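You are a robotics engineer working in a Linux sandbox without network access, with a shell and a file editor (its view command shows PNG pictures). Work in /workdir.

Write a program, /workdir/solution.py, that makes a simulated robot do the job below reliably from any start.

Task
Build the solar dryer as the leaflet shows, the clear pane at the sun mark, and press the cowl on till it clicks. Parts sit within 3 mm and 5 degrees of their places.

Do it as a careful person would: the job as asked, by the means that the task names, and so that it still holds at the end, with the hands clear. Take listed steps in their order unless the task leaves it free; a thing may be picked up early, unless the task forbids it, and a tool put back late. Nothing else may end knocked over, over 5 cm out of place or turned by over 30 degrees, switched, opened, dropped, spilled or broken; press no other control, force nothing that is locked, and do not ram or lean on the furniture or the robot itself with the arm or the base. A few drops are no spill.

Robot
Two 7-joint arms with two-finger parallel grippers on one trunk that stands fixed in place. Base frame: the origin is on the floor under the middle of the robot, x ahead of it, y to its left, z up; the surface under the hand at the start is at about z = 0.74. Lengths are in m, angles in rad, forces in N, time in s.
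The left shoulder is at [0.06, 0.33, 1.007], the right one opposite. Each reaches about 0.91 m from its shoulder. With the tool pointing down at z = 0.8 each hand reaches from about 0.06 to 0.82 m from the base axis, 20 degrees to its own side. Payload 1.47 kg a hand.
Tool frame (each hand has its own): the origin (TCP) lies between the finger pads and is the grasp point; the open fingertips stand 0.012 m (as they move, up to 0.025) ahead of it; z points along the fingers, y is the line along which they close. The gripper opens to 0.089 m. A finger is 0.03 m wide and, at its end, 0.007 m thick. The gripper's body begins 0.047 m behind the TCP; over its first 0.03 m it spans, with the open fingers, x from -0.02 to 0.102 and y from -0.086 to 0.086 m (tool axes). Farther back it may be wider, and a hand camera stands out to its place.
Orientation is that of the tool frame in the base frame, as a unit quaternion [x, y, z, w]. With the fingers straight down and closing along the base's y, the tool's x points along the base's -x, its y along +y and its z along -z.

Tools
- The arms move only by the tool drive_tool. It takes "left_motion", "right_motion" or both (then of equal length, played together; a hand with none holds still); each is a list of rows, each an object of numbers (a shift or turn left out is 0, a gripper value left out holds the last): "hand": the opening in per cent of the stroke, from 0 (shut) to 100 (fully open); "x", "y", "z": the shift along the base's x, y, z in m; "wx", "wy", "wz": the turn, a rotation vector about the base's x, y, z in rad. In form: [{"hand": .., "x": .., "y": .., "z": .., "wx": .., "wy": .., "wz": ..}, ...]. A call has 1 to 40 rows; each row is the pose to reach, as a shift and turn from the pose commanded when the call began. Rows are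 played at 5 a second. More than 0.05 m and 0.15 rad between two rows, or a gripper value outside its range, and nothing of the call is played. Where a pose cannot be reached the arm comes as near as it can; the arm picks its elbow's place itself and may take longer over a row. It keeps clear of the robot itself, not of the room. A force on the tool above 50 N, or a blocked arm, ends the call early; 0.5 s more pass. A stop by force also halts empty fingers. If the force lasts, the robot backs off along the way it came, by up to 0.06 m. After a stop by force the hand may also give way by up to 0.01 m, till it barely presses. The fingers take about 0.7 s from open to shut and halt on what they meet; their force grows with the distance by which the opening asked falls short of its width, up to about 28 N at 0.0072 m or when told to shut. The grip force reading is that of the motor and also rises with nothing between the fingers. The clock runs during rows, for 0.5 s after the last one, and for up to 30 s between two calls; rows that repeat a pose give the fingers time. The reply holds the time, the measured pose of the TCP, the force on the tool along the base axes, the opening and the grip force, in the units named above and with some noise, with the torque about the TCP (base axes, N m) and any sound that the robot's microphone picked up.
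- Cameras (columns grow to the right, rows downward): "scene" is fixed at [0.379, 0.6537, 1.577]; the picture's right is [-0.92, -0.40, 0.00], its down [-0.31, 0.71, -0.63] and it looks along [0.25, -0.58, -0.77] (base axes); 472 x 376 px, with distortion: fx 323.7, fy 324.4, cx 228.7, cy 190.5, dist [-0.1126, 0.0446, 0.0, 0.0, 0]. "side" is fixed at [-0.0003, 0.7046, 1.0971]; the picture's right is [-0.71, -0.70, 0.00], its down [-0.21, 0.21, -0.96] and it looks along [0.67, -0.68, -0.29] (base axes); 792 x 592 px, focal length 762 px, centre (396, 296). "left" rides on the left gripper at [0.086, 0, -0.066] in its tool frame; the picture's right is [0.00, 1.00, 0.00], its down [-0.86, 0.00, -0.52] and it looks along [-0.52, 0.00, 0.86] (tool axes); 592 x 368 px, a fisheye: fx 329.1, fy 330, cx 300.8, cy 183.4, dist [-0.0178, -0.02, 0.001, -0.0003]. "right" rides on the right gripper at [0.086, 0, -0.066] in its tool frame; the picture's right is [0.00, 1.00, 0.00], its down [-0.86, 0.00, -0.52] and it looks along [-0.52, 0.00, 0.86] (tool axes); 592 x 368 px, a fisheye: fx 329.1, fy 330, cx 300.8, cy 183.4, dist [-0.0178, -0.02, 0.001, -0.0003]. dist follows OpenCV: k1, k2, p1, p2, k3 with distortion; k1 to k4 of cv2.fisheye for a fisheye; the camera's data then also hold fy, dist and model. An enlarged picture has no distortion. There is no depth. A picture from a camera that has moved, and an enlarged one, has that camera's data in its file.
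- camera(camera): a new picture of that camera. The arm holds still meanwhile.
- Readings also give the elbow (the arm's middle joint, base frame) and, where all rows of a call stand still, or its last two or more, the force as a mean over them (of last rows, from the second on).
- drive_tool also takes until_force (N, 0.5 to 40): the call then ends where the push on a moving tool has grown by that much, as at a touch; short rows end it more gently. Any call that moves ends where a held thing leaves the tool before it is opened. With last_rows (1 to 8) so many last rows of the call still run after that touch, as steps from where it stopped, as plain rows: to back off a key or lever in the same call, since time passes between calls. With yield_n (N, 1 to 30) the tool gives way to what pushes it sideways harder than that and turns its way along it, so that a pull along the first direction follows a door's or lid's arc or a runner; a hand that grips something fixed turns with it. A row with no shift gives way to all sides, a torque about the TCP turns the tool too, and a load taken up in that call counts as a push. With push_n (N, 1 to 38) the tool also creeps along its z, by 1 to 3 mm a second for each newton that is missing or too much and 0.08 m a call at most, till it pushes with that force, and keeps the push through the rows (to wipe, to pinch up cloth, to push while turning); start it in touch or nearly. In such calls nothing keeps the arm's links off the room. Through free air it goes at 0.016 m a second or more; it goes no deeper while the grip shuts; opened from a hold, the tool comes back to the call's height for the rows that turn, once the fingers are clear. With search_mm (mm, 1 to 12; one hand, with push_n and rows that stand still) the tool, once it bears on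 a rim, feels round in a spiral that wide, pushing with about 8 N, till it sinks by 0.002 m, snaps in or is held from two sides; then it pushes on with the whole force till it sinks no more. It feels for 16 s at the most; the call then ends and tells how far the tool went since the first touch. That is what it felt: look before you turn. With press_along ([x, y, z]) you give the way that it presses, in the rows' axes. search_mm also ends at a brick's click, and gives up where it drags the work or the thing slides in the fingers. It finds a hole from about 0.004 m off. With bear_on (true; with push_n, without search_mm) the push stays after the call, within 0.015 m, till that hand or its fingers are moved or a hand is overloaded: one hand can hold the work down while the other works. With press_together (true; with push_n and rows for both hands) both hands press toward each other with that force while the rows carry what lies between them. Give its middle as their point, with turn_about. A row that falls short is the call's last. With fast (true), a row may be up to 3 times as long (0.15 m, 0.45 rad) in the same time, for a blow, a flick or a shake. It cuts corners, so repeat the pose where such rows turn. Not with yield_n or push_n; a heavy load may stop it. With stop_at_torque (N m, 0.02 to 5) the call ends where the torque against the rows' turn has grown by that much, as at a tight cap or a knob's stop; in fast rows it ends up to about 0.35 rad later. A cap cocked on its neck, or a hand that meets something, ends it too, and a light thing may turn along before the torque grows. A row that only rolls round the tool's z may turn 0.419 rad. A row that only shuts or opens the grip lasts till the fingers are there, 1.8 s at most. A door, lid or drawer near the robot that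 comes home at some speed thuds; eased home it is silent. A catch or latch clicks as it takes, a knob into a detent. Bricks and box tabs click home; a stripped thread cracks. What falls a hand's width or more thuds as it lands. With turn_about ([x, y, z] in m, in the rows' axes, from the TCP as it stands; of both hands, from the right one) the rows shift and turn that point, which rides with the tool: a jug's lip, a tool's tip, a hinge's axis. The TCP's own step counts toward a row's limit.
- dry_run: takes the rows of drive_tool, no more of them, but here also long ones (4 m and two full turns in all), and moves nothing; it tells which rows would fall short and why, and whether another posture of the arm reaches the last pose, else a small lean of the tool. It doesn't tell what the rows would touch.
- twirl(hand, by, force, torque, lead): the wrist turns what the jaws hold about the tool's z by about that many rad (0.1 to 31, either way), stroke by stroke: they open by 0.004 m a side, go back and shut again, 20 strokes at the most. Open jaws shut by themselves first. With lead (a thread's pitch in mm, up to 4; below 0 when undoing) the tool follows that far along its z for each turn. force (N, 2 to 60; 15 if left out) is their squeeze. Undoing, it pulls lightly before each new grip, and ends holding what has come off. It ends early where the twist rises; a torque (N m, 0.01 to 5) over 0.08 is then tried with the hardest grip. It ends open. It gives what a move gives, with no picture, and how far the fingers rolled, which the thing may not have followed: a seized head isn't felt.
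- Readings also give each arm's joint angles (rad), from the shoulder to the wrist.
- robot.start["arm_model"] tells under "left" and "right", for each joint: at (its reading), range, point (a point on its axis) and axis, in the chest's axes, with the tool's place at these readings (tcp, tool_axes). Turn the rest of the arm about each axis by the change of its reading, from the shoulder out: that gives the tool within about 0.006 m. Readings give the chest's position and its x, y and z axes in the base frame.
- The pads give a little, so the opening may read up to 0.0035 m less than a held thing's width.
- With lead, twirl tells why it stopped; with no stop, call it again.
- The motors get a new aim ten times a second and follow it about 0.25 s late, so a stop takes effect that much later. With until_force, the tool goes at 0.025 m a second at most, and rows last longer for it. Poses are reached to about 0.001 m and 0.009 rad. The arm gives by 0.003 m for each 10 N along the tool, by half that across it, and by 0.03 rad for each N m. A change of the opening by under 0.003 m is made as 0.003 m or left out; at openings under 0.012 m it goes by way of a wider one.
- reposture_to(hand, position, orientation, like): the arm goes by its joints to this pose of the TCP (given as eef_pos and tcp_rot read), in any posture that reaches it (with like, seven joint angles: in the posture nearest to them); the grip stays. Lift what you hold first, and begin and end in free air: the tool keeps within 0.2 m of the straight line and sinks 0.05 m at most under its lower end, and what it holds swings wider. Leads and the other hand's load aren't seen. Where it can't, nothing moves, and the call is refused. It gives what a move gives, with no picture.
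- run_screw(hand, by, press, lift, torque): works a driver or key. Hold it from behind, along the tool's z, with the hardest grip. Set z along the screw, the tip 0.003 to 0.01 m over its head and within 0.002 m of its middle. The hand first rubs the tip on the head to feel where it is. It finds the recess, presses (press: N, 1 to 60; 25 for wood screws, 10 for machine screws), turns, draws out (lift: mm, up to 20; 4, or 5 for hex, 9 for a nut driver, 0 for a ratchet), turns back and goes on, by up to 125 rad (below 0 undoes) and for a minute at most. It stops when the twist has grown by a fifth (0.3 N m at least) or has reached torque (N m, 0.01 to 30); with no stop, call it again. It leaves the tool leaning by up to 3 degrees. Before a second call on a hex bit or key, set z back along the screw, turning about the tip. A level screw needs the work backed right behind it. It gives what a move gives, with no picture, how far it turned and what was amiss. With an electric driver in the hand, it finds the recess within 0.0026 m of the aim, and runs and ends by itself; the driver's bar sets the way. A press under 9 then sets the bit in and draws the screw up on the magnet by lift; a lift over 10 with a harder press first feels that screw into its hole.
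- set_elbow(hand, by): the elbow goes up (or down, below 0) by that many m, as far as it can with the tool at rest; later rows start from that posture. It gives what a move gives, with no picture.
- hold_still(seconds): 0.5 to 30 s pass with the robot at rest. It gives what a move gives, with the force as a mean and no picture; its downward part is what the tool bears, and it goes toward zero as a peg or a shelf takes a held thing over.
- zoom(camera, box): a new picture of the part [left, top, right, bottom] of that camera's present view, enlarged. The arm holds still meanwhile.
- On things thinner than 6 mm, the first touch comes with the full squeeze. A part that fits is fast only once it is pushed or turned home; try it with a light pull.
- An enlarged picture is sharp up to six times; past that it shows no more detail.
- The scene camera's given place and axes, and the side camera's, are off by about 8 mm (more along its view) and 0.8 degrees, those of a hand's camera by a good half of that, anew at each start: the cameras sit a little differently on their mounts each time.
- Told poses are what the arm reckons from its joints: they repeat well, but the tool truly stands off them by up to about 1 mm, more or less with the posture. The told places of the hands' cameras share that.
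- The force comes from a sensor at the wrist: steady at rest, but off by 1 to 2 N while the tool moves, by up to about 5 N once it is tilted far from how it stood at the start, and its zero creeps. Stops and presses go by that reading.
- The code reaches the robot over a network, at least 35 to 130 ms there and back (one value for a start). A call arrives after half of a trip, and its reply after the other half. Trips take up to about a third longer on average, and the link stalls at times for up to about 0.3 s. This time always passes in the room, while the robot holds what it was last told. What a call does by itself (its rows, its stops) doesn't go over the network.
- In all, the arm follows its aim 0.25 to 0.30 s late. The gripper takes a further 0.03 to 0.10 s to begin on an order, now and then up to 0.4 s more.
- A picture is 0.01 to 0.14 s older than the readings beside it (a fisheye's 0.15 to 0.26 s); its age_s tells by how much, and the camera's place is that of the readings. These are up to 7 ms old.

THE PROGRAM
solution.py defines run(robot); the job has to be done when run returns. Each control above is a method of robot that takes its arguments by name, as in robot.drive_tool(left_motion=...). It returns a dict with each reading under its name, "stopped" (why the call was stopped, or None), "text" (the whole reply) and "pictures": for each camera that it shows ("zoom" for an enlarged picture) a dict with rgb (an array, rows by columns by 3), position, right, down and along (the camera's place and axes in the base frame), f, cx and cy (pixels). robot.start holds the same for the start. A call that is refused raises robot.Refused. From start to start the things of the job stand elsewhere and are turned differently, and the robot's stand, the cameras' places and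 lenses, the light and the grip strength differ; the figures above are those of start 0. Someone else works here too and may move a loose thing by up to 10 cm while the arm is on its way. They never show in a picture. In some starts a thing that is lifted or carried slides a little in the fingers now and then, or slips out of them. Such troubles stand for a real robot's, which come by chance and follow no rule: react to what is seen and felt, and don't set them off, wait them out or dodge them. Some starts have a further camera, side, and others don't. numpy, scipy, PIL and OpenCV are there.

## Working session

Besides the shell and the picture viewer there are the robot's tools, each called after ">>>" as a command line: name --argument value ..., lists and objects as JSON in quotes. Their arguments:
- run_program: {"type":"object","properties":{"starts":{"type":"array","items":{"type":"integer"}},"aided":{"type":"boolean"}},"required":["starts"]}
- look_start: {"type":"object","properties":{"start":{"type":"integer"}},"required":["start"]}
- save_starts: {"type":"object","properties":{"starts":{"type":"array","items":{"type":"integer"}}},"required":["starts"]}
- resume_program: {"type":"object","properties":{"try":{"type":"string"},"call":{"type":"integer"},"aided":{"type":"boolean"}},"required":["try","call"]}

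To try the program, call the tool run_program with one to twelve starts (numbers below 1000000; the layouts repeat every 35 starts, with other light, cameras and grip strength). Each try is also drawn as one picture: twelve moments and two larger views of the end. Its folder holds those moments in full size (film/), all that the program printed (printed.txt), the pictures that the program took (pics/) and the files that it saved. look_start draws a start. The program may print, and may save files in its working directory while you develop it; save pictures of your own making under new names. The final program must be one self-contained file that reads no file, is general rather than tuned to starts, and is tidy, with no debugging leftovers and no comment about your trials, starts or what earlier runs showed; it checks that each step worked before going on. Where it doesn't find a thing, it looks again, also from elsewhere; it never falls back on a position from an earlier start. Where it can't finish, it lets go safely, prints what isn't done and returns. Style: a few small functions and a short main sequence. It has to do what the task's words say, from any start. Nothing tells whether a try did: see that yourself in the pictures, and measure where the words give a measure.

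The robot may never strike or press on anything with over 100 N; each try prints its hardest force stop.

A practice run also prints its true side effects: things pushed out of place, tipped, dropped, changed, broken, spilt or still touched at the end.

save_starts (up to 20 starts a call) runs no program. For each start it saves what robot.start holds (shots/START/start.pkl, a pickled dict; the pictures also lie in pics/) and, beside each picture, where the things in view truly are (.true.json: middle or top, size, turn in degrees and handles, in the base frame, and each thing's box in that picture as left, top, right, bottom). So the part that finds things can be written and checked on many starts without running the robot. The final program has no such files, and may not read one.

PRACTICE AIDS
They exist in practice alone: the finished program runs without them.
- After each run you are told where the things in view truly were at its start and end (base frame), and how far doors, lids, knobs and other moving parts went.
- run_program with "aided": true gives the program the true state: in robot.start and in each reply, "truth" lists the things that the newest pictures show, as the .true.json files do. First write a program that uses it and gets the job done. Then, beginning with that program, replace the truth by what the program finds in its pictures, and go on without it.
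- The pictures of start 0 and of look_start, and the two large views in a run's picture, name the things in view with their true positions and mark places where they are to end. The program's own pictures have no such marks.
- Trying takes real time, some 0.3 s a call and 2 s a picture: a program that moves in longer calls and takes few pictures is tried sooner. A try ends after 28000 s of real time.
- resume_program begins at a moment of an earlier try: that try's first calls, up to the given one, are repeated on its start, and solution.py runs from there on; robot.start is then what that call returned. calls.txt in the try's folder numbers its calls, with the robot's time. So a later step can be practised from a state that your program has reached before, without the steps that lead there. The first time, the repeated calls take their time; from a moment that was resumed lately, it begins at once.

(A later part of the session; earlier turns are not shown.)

View /workdir/dev/l0.png

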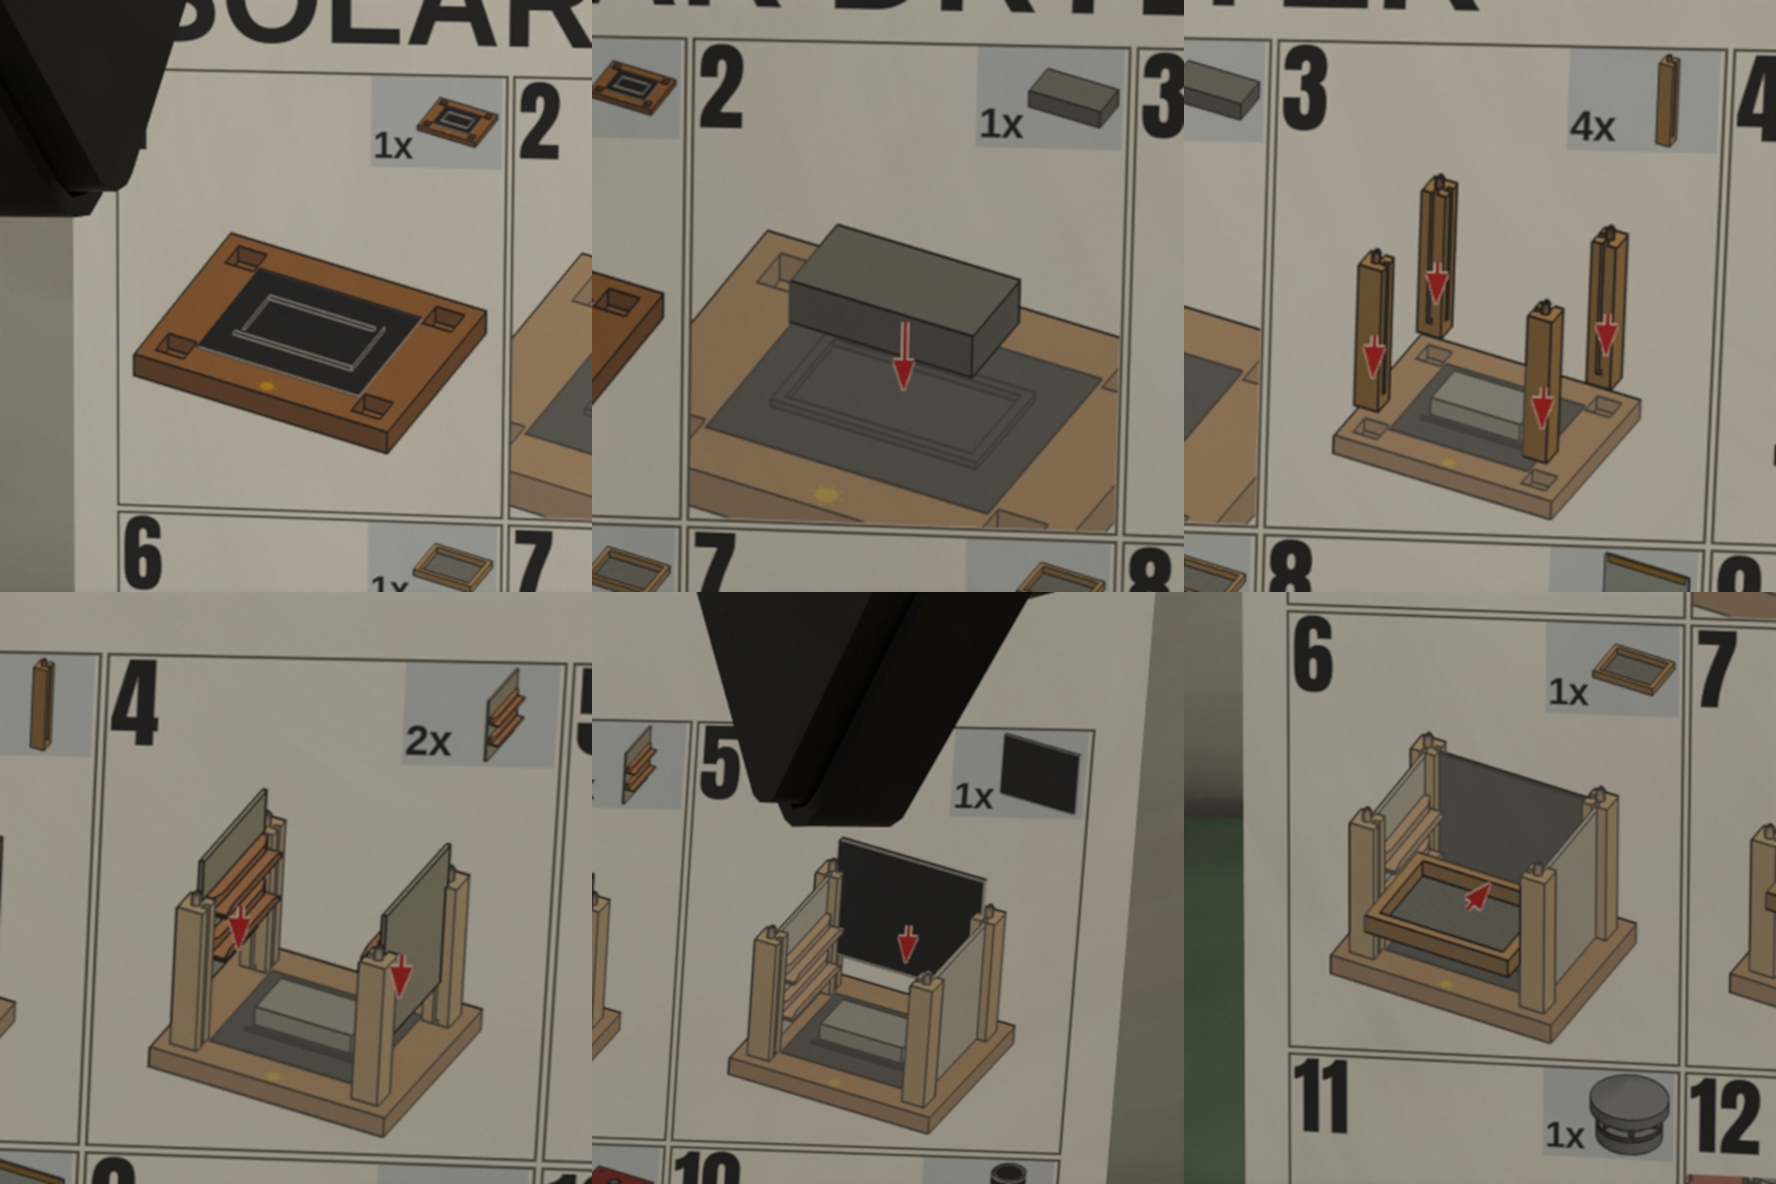

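View /workdir/dev/l1.png

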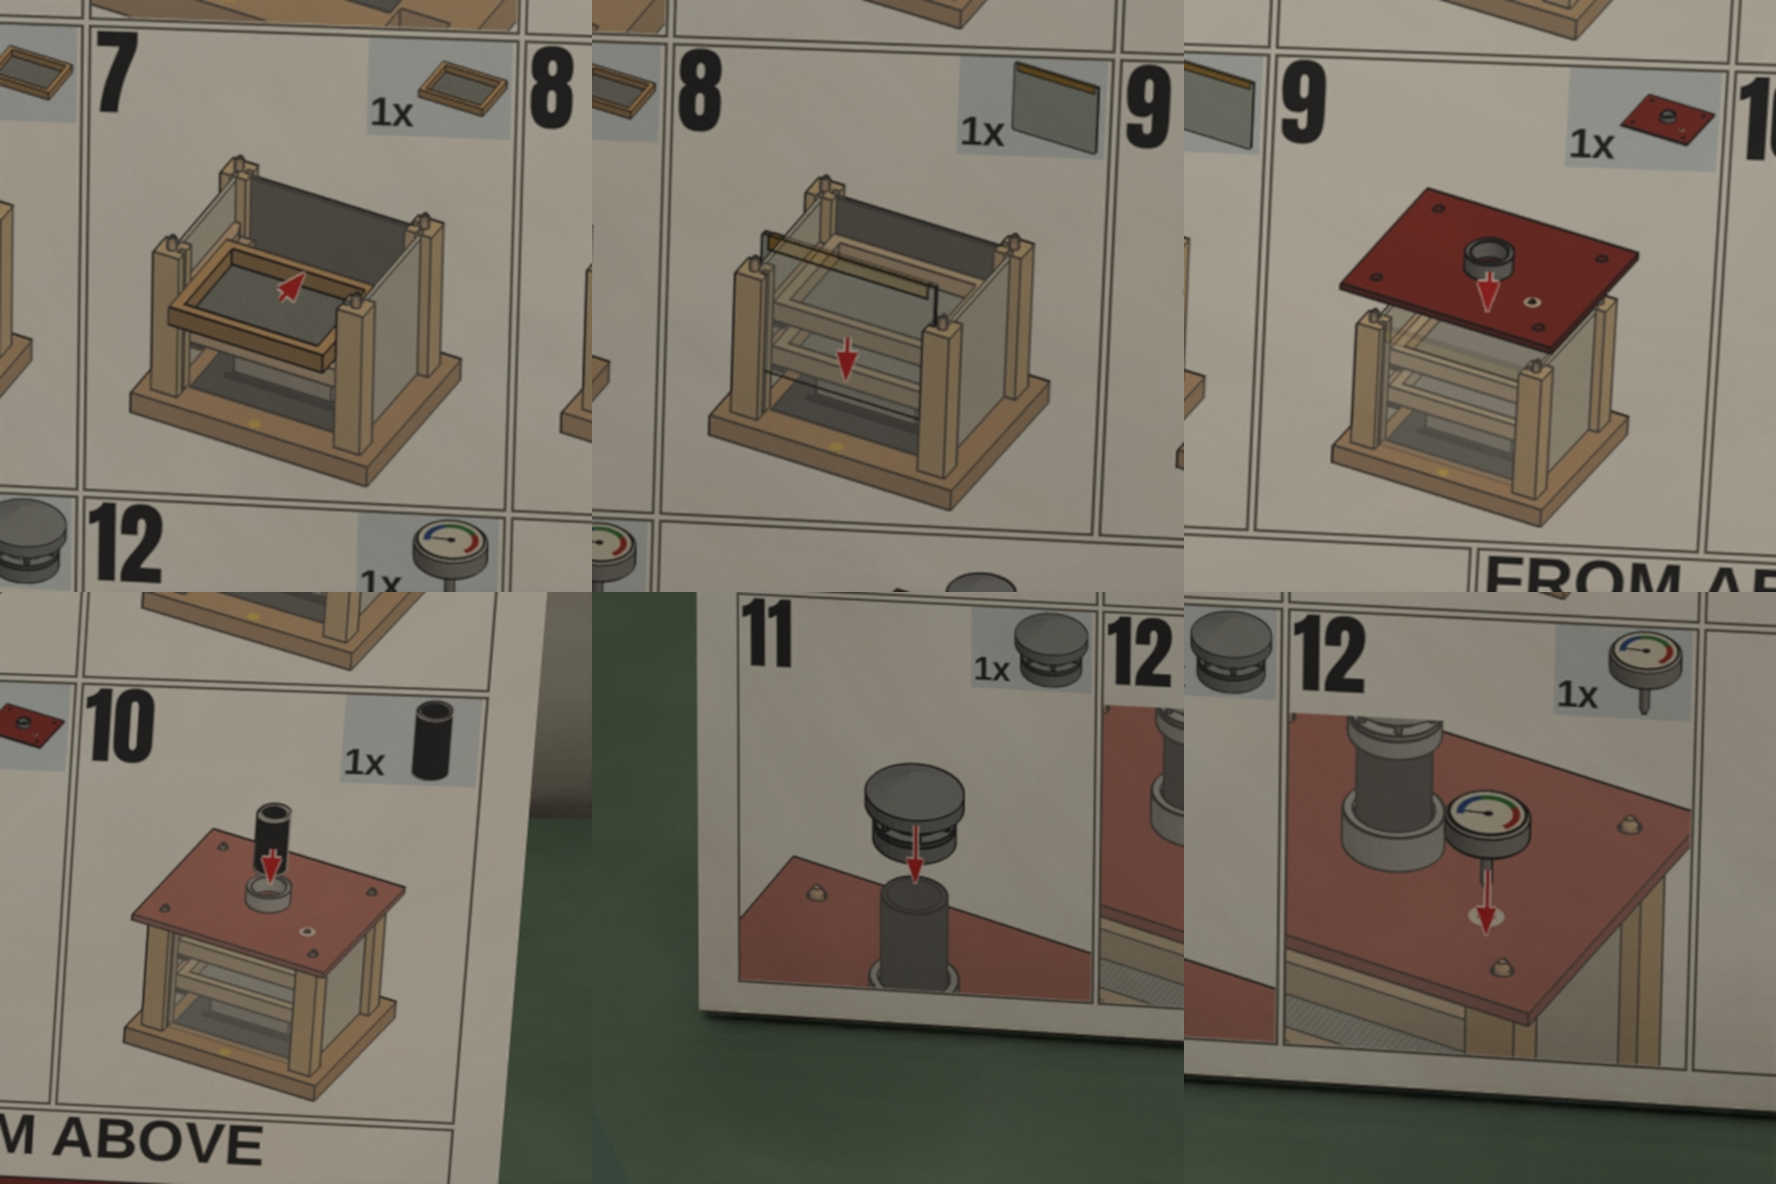

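View /workdir/dev/l2.png

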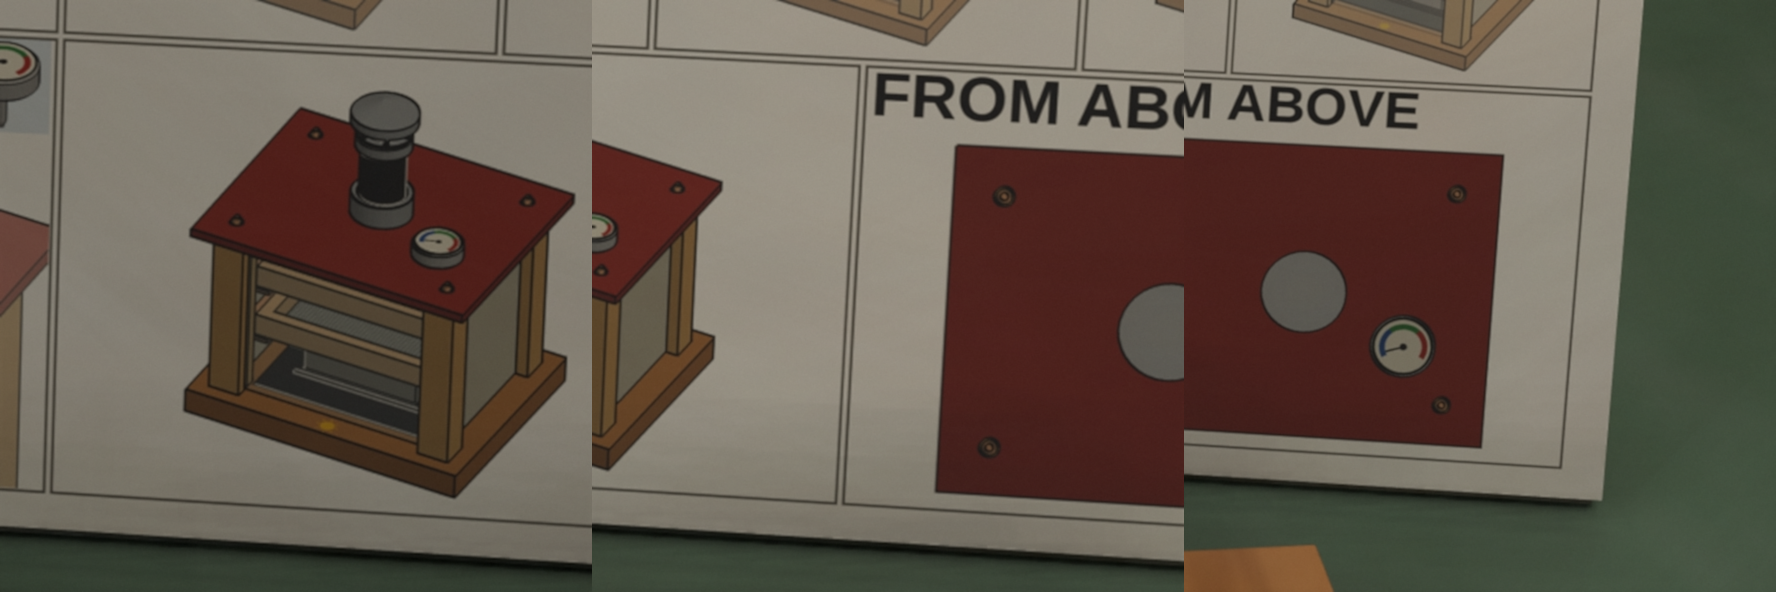

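View /workdir/dev/v0.png

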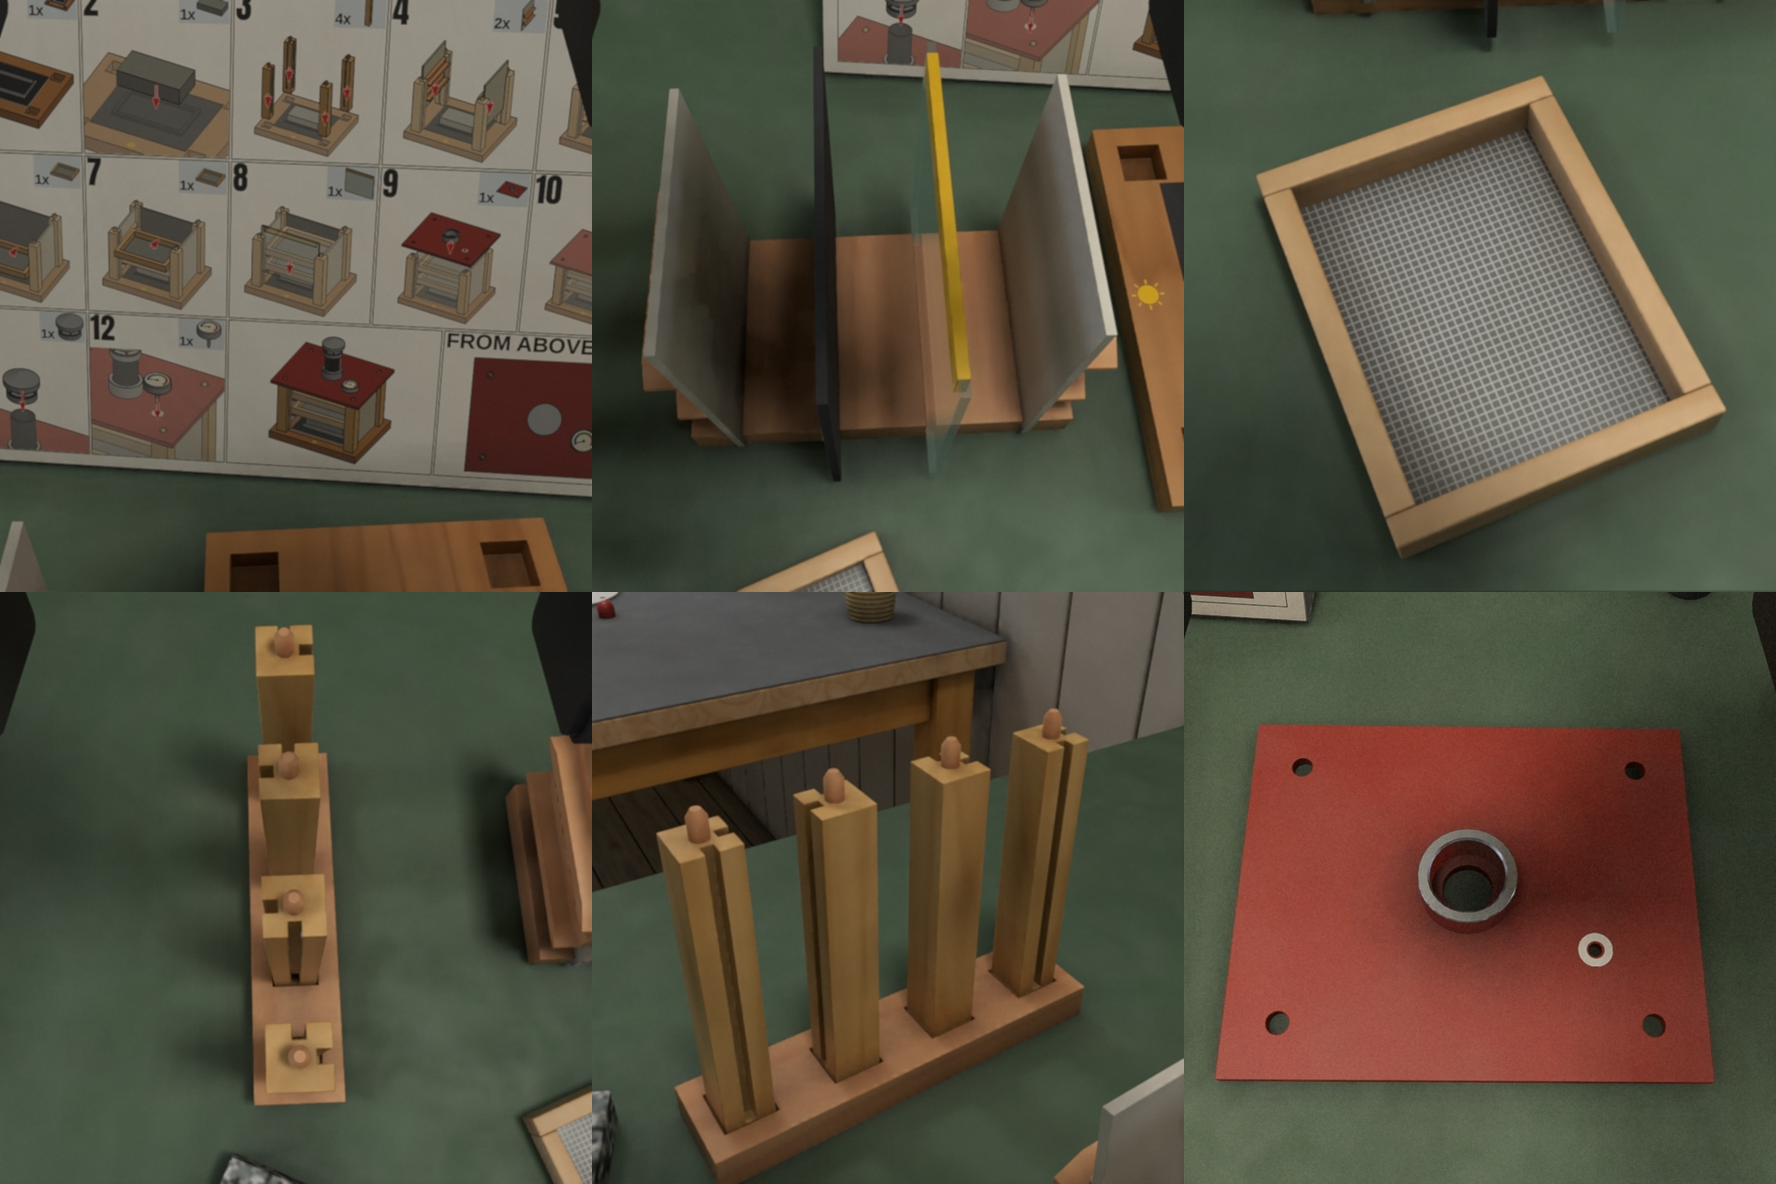

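View /workdir/dev/v1.png

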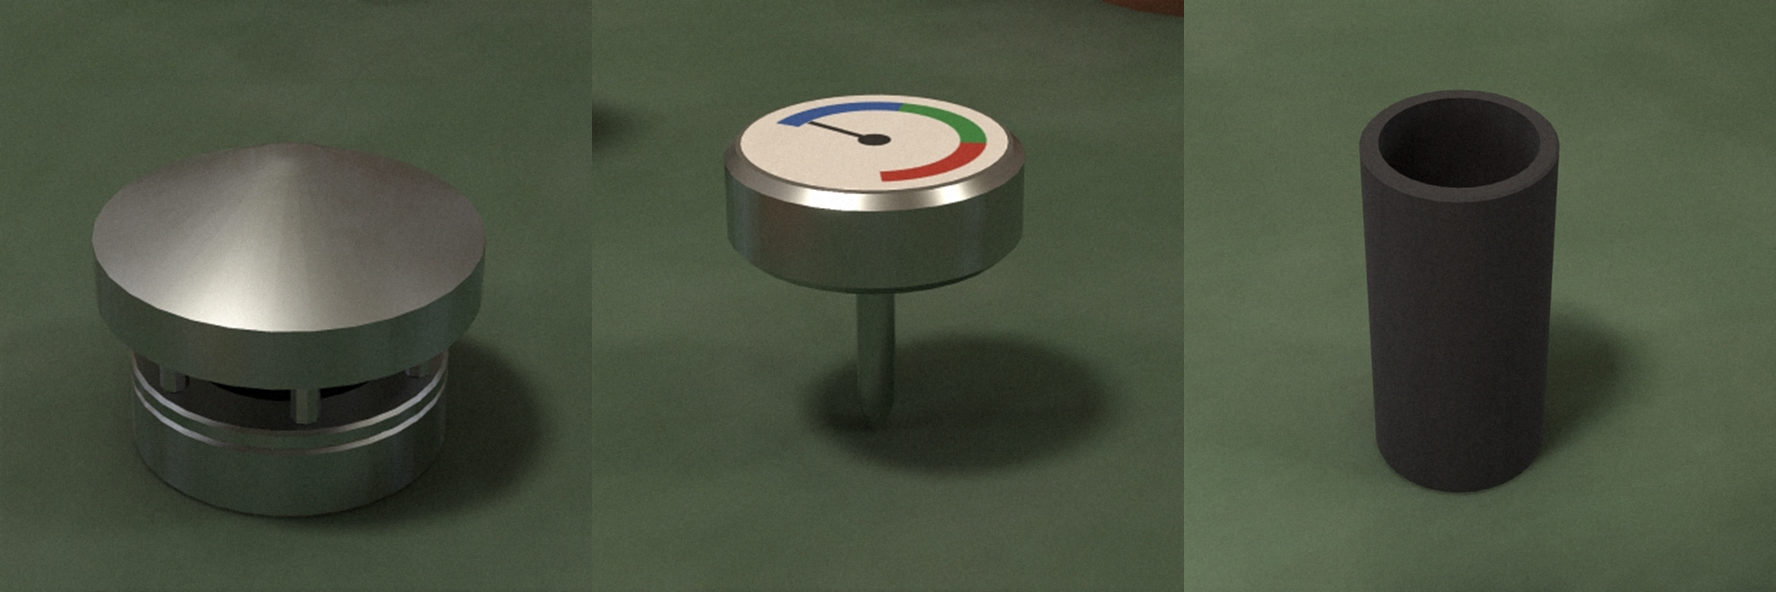

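```bash
cd /workdir
grep -B12 "0.792" dev/all.txt | grep -E "thermo|pipe|base"; grep -E "start|0.792" dev/all.txt | grep -B1 0.792 | cut -c1-150
cat > dev/kin.py <<'EOF'
import pickle,numpy as np
from scipy.spatial.transform import Rotation as Rot
for s in range(20):
    d=pickle.load(open(f'shots/{s}/start.pkl','rb'))
    print(s,d['left_joint angles'],d['left_tcp_rot'],d['right_joint angles'],d['right_tcp_rot'])
d=pickle.load(open(f'shots/0/start.pkl','rb'))
for h in ['left','right']:
    m=d['arm_model'][h]
    P=np.array(m['point']);A=np.array(m['axis']);at=np.array(m['at'])
    R=np.eye(3);t=np.zeros(3)
    for i in range(7):
        print(h,i,(R@P[i]+t).round(4),(R@A[i]).round(3))
        Ri=Rot.from_rotvec(A[i]/np.linalg.norm(A[i])*(0-at[i])).as_matrix()
        t=t+R@(P[i]-Ri@P[i]);R=R@Ri
    print((R@m['tcp']+t).round(4),(R@np.array(m['tool_axes']).T).round(3))
EOF
python3 dev/kin.py
```

```text
    chimney pipe [0.745, -0.567, 0.775] [0.034, 0.034, 0.07] 166.0 0 [0.74, 0.81]
    stem thermometer [0.536, -0.423, 0.765] [0.038, 0.038, 0.041] 111.0 163 [0.738, 0.792]
start 11 ['scene', 'right', 'left', 'side'] [0.4426, 0.134, 1.0568] [0.4049, -0.2238, 1.0289] [0.0, 0.0001, 1.0069] [0.1316 0.9848 1.6772] (376, 472, 
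    stem thermometer [0.536, -0.423, 0.765] [0.038, 0.038, 0.041] 111.0 163 [0.738, 0.792]
0 [0.668, -0.319, -0.251, 2.03, -0.079, 1.424, -2.7] [-0.001, 1.0, 0.0, 0.0] [1.365, -0.646, -0.752, 2.058, -0.426, 1.585, -2.424] [0.001, 1.0, 0.0, 0.002]
1 [0.679, -0.298, -0.251, 2.049, -0.073, 1.382, -2.688] [0.0, 1.0, 0.0, 0.0] [-1.112, 0.586, 1.564, 1.78, -0.595, 1.391, -2.569] [0.002, 1.0, 0.002, 0.0]
2 [-0.424, 0.131, -0.239, 1.639, 0.031, 1.375, 2.473] [0.0, 1.0, 0.0, 0.0] [1.314, -0.726, -0.716, 2.103, -0.454, 1.621, -2.428] [0.0, 1.0, 0.0, 0.001]
3 [-0.965, -0.269, 0.131, 2.061, 0.035, 1.347, 2.295] [0.0, 1.0, 0.0, 0.0] [0.735, -0.141, -0.234, 2.072, -0.037, 1.206, -2.627] [-0.001, 1.0, 0.0, 0.001]
4 [0.684, -0.3, -0.26, 2.114, -0.079, 1.319, -2.688] [0.0, 1.0, 0.0, 0.0] [1.452, -0.353, -0.874, 2.059, -0.278, 1.325, -2.463] [0.0, 1.0, 0.0, 0.0]
5 [0.941, -0.346, -0.279, 2.065, -0.094, 1.41, -2.452] [0.001, 1.0, 0.0, 0.0] [1.421, -0.55, -0.846, 2.147, -0.41, 1.396, -2.412] [0.0, 1.0, 0.0, 0.001]
6 [-0.508, 0.131, -0.244, 1.714, 0.033, 1.3, 2.382] [0.0, 1.0, 0.0, 0.0] [1.438, -0.435, -0.89, 2.173, -0.349, 1.271, -2.438] [0.0, 1.0, 0.0, 0.0]
7 [0.482, -0.045, 0.068, 1.977, 0.003, 1.21, -2.592] [0.0, 1.0, 0.0, 0.0] [1.349, -0.653, -0.756, 2.096, -0.429, 1.555, -2.428] [0.0, 1.0, 0.0, 0.0]
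8 [-0.836, -0.269, 0.162, 1.979, 0.045, 1.428, 2.459] [-0.002, 1.0, -0.001, 0.0] [1.796, -0.648, -1.517, 1.834, -0.66, 1.393, -2.712] [0.001, 1.0, -0.001, 0.001]
9 [0.499, -0.068, 0.04, 1.943, 0.003, 1.267, -2.604] [0.0, 1.0, 0.0, 0.0] [1.3, -0.752, -0.705, 2.119, -0.463, 1.634, -2.428] [0.0, 1.0, -0.001, 0.001]
10 [1.134, -0.372, -0.757, 1.976, -0.255, 1.449, -2.693] [-0.001, 1.0, 0.001, -0.001] [1.435, -0.49, -0.819, 1.995, -0.353, 1.501, -2.436] [0.0, 1.0, 0.0, 0.0]
11 [0.99, -0.188, -0.468, 1.96, -0.087, 1.353, -2.594] [0.0, 1.0, 0.001, -0.001] [1.36, -0.649, -0.817, 2.229, -0.464, 1.41, -2.405] [0.0, 1.0, 0.0, 0.0]
12 [0.705, -0.211, -0.232, 2.005, -0.051, 1.344, -2.653] [0.0, 1.0, 0.0, 0.0] [1.456, -0.483, -0.866, 2.089, -0.368, 1.393, -2.421] [0.001, 1.0, 0.0, 0.001]
13 [-0.958, -0.269, 0.133, 1.995, 0.037, 1.41, 2.307] [-0.001, 1.0, 0.0, 0.001] [0.88, -0.298, -0.215, 2.009, -0.063, 1.426, -2.459] [0.0, 1.0, 0.0, 0.0]
14 [-0.74, -0.255, -0.054, 2.192, -0.014, 1.204, 2.354] [0.0, 1.0, 0.0, 0.0] [0.819, -0.143, -0.321, 2.136, -0.049, 1.14, -2.625] [-0.002, 1.0, 0.0, 0.0]
15 [0.653, -0.386, -0.271, 2.122, -0.101, 1.395, -2.723] [0.0, 1.0, 0.0, 0.0] [-0.941, 0.698, 1.511, 1.712, -0.707, 1.426, -2.466] [0.0, 1.0, 0.0, 0.0]
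16 [0.482, -0.019, 0.091, 1.906, 0.002, 1.255, -2.569] [-0.001, 1.0, 0.0, 0.0] [1.358, -0.634, -0.799, 2.178, -0.442, 1.449, -2.416] [0.001, 1.0, 0.001, 0.001]
17 [0.658, -0.347, -0.255, 2.037, -0.087, 1.442, -2.712] [0.001, 1.0, 0.0, 0.0] [1.11, -0.525, -0.438, 2.121, -0.215, 1.506, -2.402] [0.0, 1.0, 0.0, 0.0]
18 [-0.651, 0.133, -0.056, 1.759, 0.007, 1.25, 2.433] [0.0, 1.0, 0.0, 0.0] [1.606, -0.689, -1.093, 2.08, -0.606, 1.449, -2.429] [0.0, 1.0, 0.0, 0.001]
19 [-0.955, -0.269, 0.134, 2.082, 0.037, 1.325, 2.309] [-0.001, 1.0, 0.0, 0.0] [0.862, -0.335, -0.218, 2.089, -0.073, 1.381, -2.47] [0.001, 1.0, 0.0, 0.0]
left 0 [0.06 0.33 0.  ] [ 0.  0. -1.]
left 1 [0.06 0.33 0.  ] [-0.  1.  0.]
left 2 [0.06   0.33   0.2929] [-0.  0. -1.]
left 3 [0.1125 0.33   0.293 ] [-0.  1. -0.]
left 4 [0.0349 0.33   0.6354] [ 0.  0. -1.]
left 5 [0.0349 0.33   0.6354] [0. 1. 0.]
left 6 [-0.0411  0.33    0.7325] [ 0. -0. -1.]
[-0.0412  0.33    0.8823] [[-1. -0. -0.]
 [ 0. -1.  0.]
 [-0.  0.  1.]]
right 0 [ 0.06 -0.33  0.  ] [0. 0. 1.]
right 1 [ 0.06 -0.33  0.  ] [-0.  1.  0.]
right 2 [ 0.0601 -0.33    0.293 ] [ 0. -0.  1.]
right 3 [ 0.1125 -0.33    0.293 ] [-0.  1.  0.]
right 4 [ 0.035  -0.33    0.6355] [ 0. -0.  1.]
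right 5 [ 0.035  -0.33    0.6355] [-0.  1.  0.]
right 6 [-0.0409 -0.3301  0.7326] [ 0. -0.  1.]
[-0.0409 -0.3302  0.8824] [[-1.  0.  0.]
 [-0. -1. -0.]
 [ 0. -0.  1.]]
```

```bash
cd /workdir; cat > dev/lib0.py <<'EOF'
import numpy as np, cv2, pickle
from scipy.spatial.transform import Rotation as Rot
from scipy.optimize import least_squares
def Rz(d): return Rot.from_euler('z',d,degrees=True).as_matrix()
def Ry(d): return Rot.from_euler('y',d,degrees=True).as_matrix()
def Rx(d): return Rot.from_euler('x',d,degrees=True).as_matrix()
def TR(az,tilt,roll=0): return Rz(az)@Ry(-tilt)@Rx(180)@Rz(roll)
CAM=np.array([0.086,0,-0.066]); ALONG=np.array([-0.517,0,0.856])
class Arm:
    def __init__(s,b,h):
        s.b=b; s.h=h; st=b.r.start
        s.m=st['arm_model'][h]; s.chest=np.array(st['chest position'])
        s.sync()
    def meas(s):
        return np.array(s.b.last[s.h+'_eef_pos']),Rot.from_quat(s.b.last[s.h+'_tcp_rot']).as_matrix()
    def sync(s): s.p,s.R=s.meas()
    def q(s): return np.array(s.b.last[s.h+'_joint angles'])
    def fk(s,q):
        R=np.eye(3);t=np.zeros(3);m=s.m
        for P,A,a,qi in zip(np.array(m['point']),np.array(m['axis']),m['at'],q):
            Ri=Rot.from_rotvec(A/np.linalg.norm(A)*(qi-a)).as_matrix()
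            t=t+R@(P-Ri@P);R=R@Ri
        return R@m['tcp']+t+s.chest,R@np.array(m['tool_axes']).T
    def ik(s,p,R):
        az=np.arctan2(p[1]-s.m['point'][0][1],p[0]-0.06)*(-1 if s.h=='left' else 1)
        q0=np.array([az,0,0,1.8,0,1.3,0])
        def f(q):
            a,A=s.fk(q); return np.r_[(a-p)*10,Rot.from_matrix(A@R.T).as_rotvec(),0.01*q[2]]
        return least_squares(f,q0).x
    def jump(s,p,R):
        q=s.ik(np.array(p),R)
        s.b.last=s.b.r.reposture_to(hand=s.h,position=list(map(float,p)),orientation=list(Rot.from_matrix(R).as_quat()),like=list(q))
        s.p,s.R=np.array(p,float),R
        print('jump',q.round(2),s.q(),s.err(),s.b.last['t'])
    def err(s):
        p,R=s.meas(); return ((p-s.p)*1000).round(1),(Rot.from_matrix(R@s.R.T).as_rotvec()*1000).round(0)
    def go(s,p=None,R=None,hand=None,step=0.04,rs=0.13,hold=1,**kw):
        if R is None: R=s.R
        if p is None: p=s.p
        d=np.array(p)-s.p; w=Rot.from_matrix(R@s.R.T).as_rotvec()
        n=int(max(1,np.ceil(np.linalg.norm(d)/step),np.ceil(np.linalg.norm(w)/rs)))
        rows=[]
        for i in range(1,n+1+hold):
            a=min(1,i/n)
            r=dict(zip(['x','y','z','wx','wy','wz'],map(float,np.r_[d*a,w*a])))
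            if hand is not None: r['hand']=hand
            rows.append(r)
        s.b.last=r=s.b.r.drive_tool(**{s.h+'_motion':rows},**kw)
        s.p,s.R=np.array(p,float),R
        print(s.h,'go',np.round(p,4),*s.err(),r['stopped'],r[s.h+'_contact_force'],r[s.h+'_width'],r['t'])
        if r['stopped']: print(r['text'].split('chest axes')[-1]); s.sync()
        return r
    def aim(s,target,az,tilt,dist,roll=0):
        R=TR(az,tilt,roll)
        return s.go(np.array(target)-R@ALONG*dist-R@CAM,R)
    def snap(s,name,half=100,c=(301,183)):
        r=s.b.r.zoom(camera=s.h,box=[c[0]-half,c[1]-half,c[0]+half,c[1]+half]) if half else s.b.r.camera(camera=s.h)
        pic=r['pictures']['zoom' if half else s.h]
        pickle.dump(dict(pic=pic,hand=s.h,tool=s.meas(),q=s.q(),truth=r.get('truth')),open(name+'.pkl','wb'))
        return pic
class Bot:
    def __init__(s,robot):
        s.r=robot; s.last=robot.start
        s.L=Arm(s,'left'); s.R=Arm(s,'right')
EOF
cat dev/lib0.py > solution.py; cat >> solution.py <<'EOF'
def run(robot):
    b=Bot(robot); L,R=b.L,b.R
    R.jump([0.42,-0.45,1.1],TR(0,20))
    L.jump([0.45,0.25,1.1],TR(0,20))
    B=[0.557,-0.001,0.76]
    for i,(az,t,d) in enumerate([(0,31,0.38),(-90,31,0.38),(0,55,0.35),(-60,5,0.36),(50,20,0.36),(-120,50,.35)]):
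        L.aim(B,az,t,d); L.snap(f'base{i}',130)
    L.aim([0.52,0.364,0.76],0,31,0.3); L.snap('stone',70)
    L.aim([0.461,0.213,0.758],0,31,0.3); L.snap('sieve0',100)
    L.aim([0.461,0.213,0.758],0,65,0.3); L.snap('sieve1',100)
    L.aim([0.63,0.435,0.9],12,35,0.2); L.snap('post0',90)
    L.aim([0.66,0.44,0.83],60,80,0.3); L.snap('post1',110)
    L.aim([0.72,0.25,0.82],-7,45,0.3); L.snap('rack0',130)
    L.aim([0.72,0.25,0.82],-7,90,0.35); L.snap('rack1',120)
    L.aim([0.711,0.165,0.82],40,85,0.3); L.snap('rack2',110)
    L.go([0.45,0.3,1.1],TR(0,20))
    for i,(az,t,d) in enumerate([(0,31,0.38),(90,31,0.38),(0,55,0.35),(60,5,0.36),(-50,20,0.36),(120,50,.35)]):
        R.aim(B,az,t,d); R.snap(f'rbase{i}',130)
    R.aim([0.711,0.165,0.82],60,80,0.3); R.snap('rack3',110)
    R.go([0.45,-0.2,1.1],TR(0,20))
    R.aim([0.675,-0.247,0.75],0,40,0.35); R.snap('roof0',130)
    R.aim([0.675,-0.247,0.75],0,80,0.25); R.snap('roof1',80)
    R.aim([0.654,-0.416,0.765],0,90,0.25); R.snap('th',50)
    R.aim([0.741,-0.506,0.765],0,90,0.25); R.snap('cw',50)
    R.aim([0.834,-0.426,0.775],0,80,0.25); R.snap('pipe',60)
    R.go([0.45,-0.35,1.1],TR(0,20))
    for d in [0.0003,0.0003,0.0003,0.001,-0.0005,-0.0005,-0.001]:
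        R.go(R.p+[d,d,d])
    R.snap('f100',0)
    for hnd in [60,30,0]:
        R.go(hand=hnd); R.snap(f'f{hnd}',0)
    # push the base
    L.go([0.40,0.0,0.9],TR(0,20),hand=0)
    L.go([0.44,0.0,0.772])
    L.go([0.47,0.0,0.772],step=0.01,until_force=12)
    print(b.last['text'])
    L.go(L.p+[-0.03,0,0.1])
    L.go([0.55,0.15,0.9])
    L.go([0.55,0.15,0.772])
    L.go([0.55,0.03,0.772],step=0.01,until_force=12)
    L.go(L.p+[0,0.02,0.2])
EOF
```

```text
(no output)
```

>>> run_program --starts '[4]' --aided true

```text
start 4: the program ran to its end; ended at 124 s after 79 calls; force stops 0; side effects: none; picture: runs/005_start4/film.png
truly, at the start (base frame, m): dryer base middle [0.557, -0.001, 0.753], turned -85.0 degrees; heat stone middle [0.52, 0.364, 0.751], turned -85.0 degrees; grooved post middle [0.607, 0.43, 0.829], turned -78.0 degrees; grooved post middle [0.66, 0.441, 0.829], turned 102.0 degrees; grooved post middle [0.714, 0.453, 0.829], turned 12.0 degrees; grooved post middle [0.768, 0.465, 0.829], turned -78.0 degrees; runner wall middle [0.73, 0.335, 0.813], turned 173.0 degrees; runner wall middle [0.711, 0.165, 0.813], turned -7.0 degrees; black panel middle [0.723, 0.273, 0.814], turned -7.0 degrees; clear pane middle [0.718, 0.225, 0.814], turned -7.0 degrees; drying sieve middle [0.461, 0.213, 0.749], turned 90.0 degrees; drying sieve middle [0.493, -0.218, 0.749], turned -93.0 degrees; dryer roof middle [0.675, -0.247, 0.753], turned -89.0 degrees; chimney pipe middle [0.834, -0.426, 0.775], turned 96.0 degrees; stem thermometer middle [0.654, -0.416, 0.761], turned 68.0 degrees; chimney cowl middle [0.741, -0.506, 0.76], turned -67.0 degrees
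truly, at the end (base frame, m): dryer base middle [0.557, -0.001, 0.753], turned -85.0 degrees; heat stone middle [0.52, 0.364, 0.751], turned -85.0 degrees; grooved post middle [0.607, 0.43, 0.829], turned -78.0 degrees; grooved post middle [0.66, 0.441, 0.829], turned 102.0 degrees; grooved post middle [0.714, 0.453, 0.829], turned 12.0 degrees; grooved post middle [0.768, 0.465, 0.829], turned -78.0 degrees; runner wall middle [0.73, 0.335, 0.813], turned 173.0 degrees; runner wall middle [0.711, 0.165, 0.813], turned -7.0 degrees; black panel middle [0.723, 0.273, 0.814], turned -7.0 degrees; clear pane middle [0.718, 0.225, 0.814], turned -7.0 degrees; drying sieve middle [0.461, 0.213, 0.749], turned 90.0 degrees; drying sieve middle [0.493, -0.218, 0.749], turned -93.0 degrees; dryer roof middle [0.675, -0.247, 0.753], turned -89.0 degrees; chimney pipe middle [0.834, -0.426, 0.775], turned 96.0 degrees; stem thermometer middle [0.654, -0.416, 0.761], turned 68.0 degrees; chimney cowl middle [0.741, -0.506, 0.76], turned -67.0 degrees
.0887 96.0
right go [ 0.4506 -0.3494  1.1006] [-60.1 196.7   6.8] [-18. 114.  -1.] None [0.2, 0.2, 0.1] 0.0887 97.0
right go [ 0.4509 -0.3491  1.1009] [-59.3 196.9   6.3] [-18. 114.  -1.] None [0.0, -0.1, -0.4] 0.0887 98.0
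right go [ 0.4519 -0.3481  1.1019] [-59.8 197.    6.5] [-18. 114.  -1.] None [0.0, -0.2, 0.0] 0.0887 99.0
right go [ 0.4514 -0.3486  1.1014] [-60.2 197.    7. ] [-18. 114.  -1.] None [0.2, -0.1, -0.2] 0.0887 100.0
right go [ 0.4509 -0.3491  1.1009] [-59.2 196.7   6.5] [-18. 114.  -1.] None [0.2, -0.1, -0.1] 0.0887 101.0
right go [ 0.4499 -0.3501  1.0999] [-59.3 197.2   6.6] [-18. 114.  -1.] None [0.1, 0.2, 0.2] 0.0887 102.0
right go [ 0.4499 -0.3501  1.0999] [-59.3 197.2   6.6] [-18. 114.  -1.] None [0.2, 0.0, 0.1] 0.0527 103.5
right go [ 0.4499 -0.3501  1.0999] [-59.3 197.2   6.6] [-18. 114.  -1.] None [0.3, 0.0, 0.1] 0.0269 104.7
right go [ 0.4499 -0.3501  1.0999] [-59.3 197.2   6.6] [-18. 114.  -1.] None [0.2, 0.0, 0.1] 0.0 106.2
left go [0.4 0.  0.9] [57.8 33.1 40.9] [ 43. 110.  65.] None [0.2, 0.3, -0.5] 0.0 108.7
left go [0.44  0.    0.772] [57.1 33.7 40.3] [ 43. 112.  65.] None [-0.4, 0.0, -0.3] 0.0 110.3
left go [0.47  0.    0.772] [57.5 33.8 40. ] [ 43. 112.  65.] None [0.1, 0.3, -0.4] 0.0 112.3
t: 112.3
left_eef_pos: [0.5275, 0.0338, 0.812]
left_tcp_rot: [0.992, 0.028, 0.118, -0.027]
left_contact_force: [0.1, 0.3, -0.4]
left_torque: [-0.06, -0.01, 0.0]
left_width: 0.0
left_gripper_force: 22.1
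left_joint angles: [-2.374, -0.85, 2.951, 1.243, 3.081, -0.909, -2.398]
left_elbow: [0.2499, 0.161, 1.1619]
right_eef_pos: [0.3906, -0.1529, 1.1065]
right_tcp_rot: [0.993, 0.001, 0.117, 0.009]
right_contact_force: [0.1, 0.0, -0.1]
right_torque: [0.0, 0.01, 0.01]
right_width: 0.0
right_gripper_force: 23.2
right_joint angles: [0.576, -0.503, 0.0, 2.173, -0.148, 1.286, 0.604]
right_elbow: [-0.0201, -0.3822, 1.289]
left joints allow a turn about the tool's z of: [0.698, -5.411]
chest position: [-0.0001, 0.0001, 1.007]
chest axes: [[1.0, 0.0, 0.0], [0.0, 1.0, 0.0], [0.0, 0.0, 1.0]]
left go [0.44  0.    0.872] [57.3 33.9 41.2] [ 43. 110.  65.] None [0.1, 0.3, -0.4] 0.0 113.7
left go [0.55 0.15 0.9 ] [57.1 34.2 40.7] [ 43. 112.  65.] None [0.3, -0.1, -0.4] 0.0 115.5
left go [0.55  0.15  0.772] [57.1 33.2 40.5] [ 43. 112.  65.] None [0.0, 0.1, -0.4] 0.0 117.1
left go [0.55  0.03  0.772] [57.3 33.9 40.1] [ 43. 112.  65.] None [0.4, 0.5, -0.1] 0.0 122.7
left go [0.55  0.05  0.972] [ 56.   22.3 -81.6] [ 42. 110.  64.] None [0.2, 0.2, -0.2] 0.0 123.9
```

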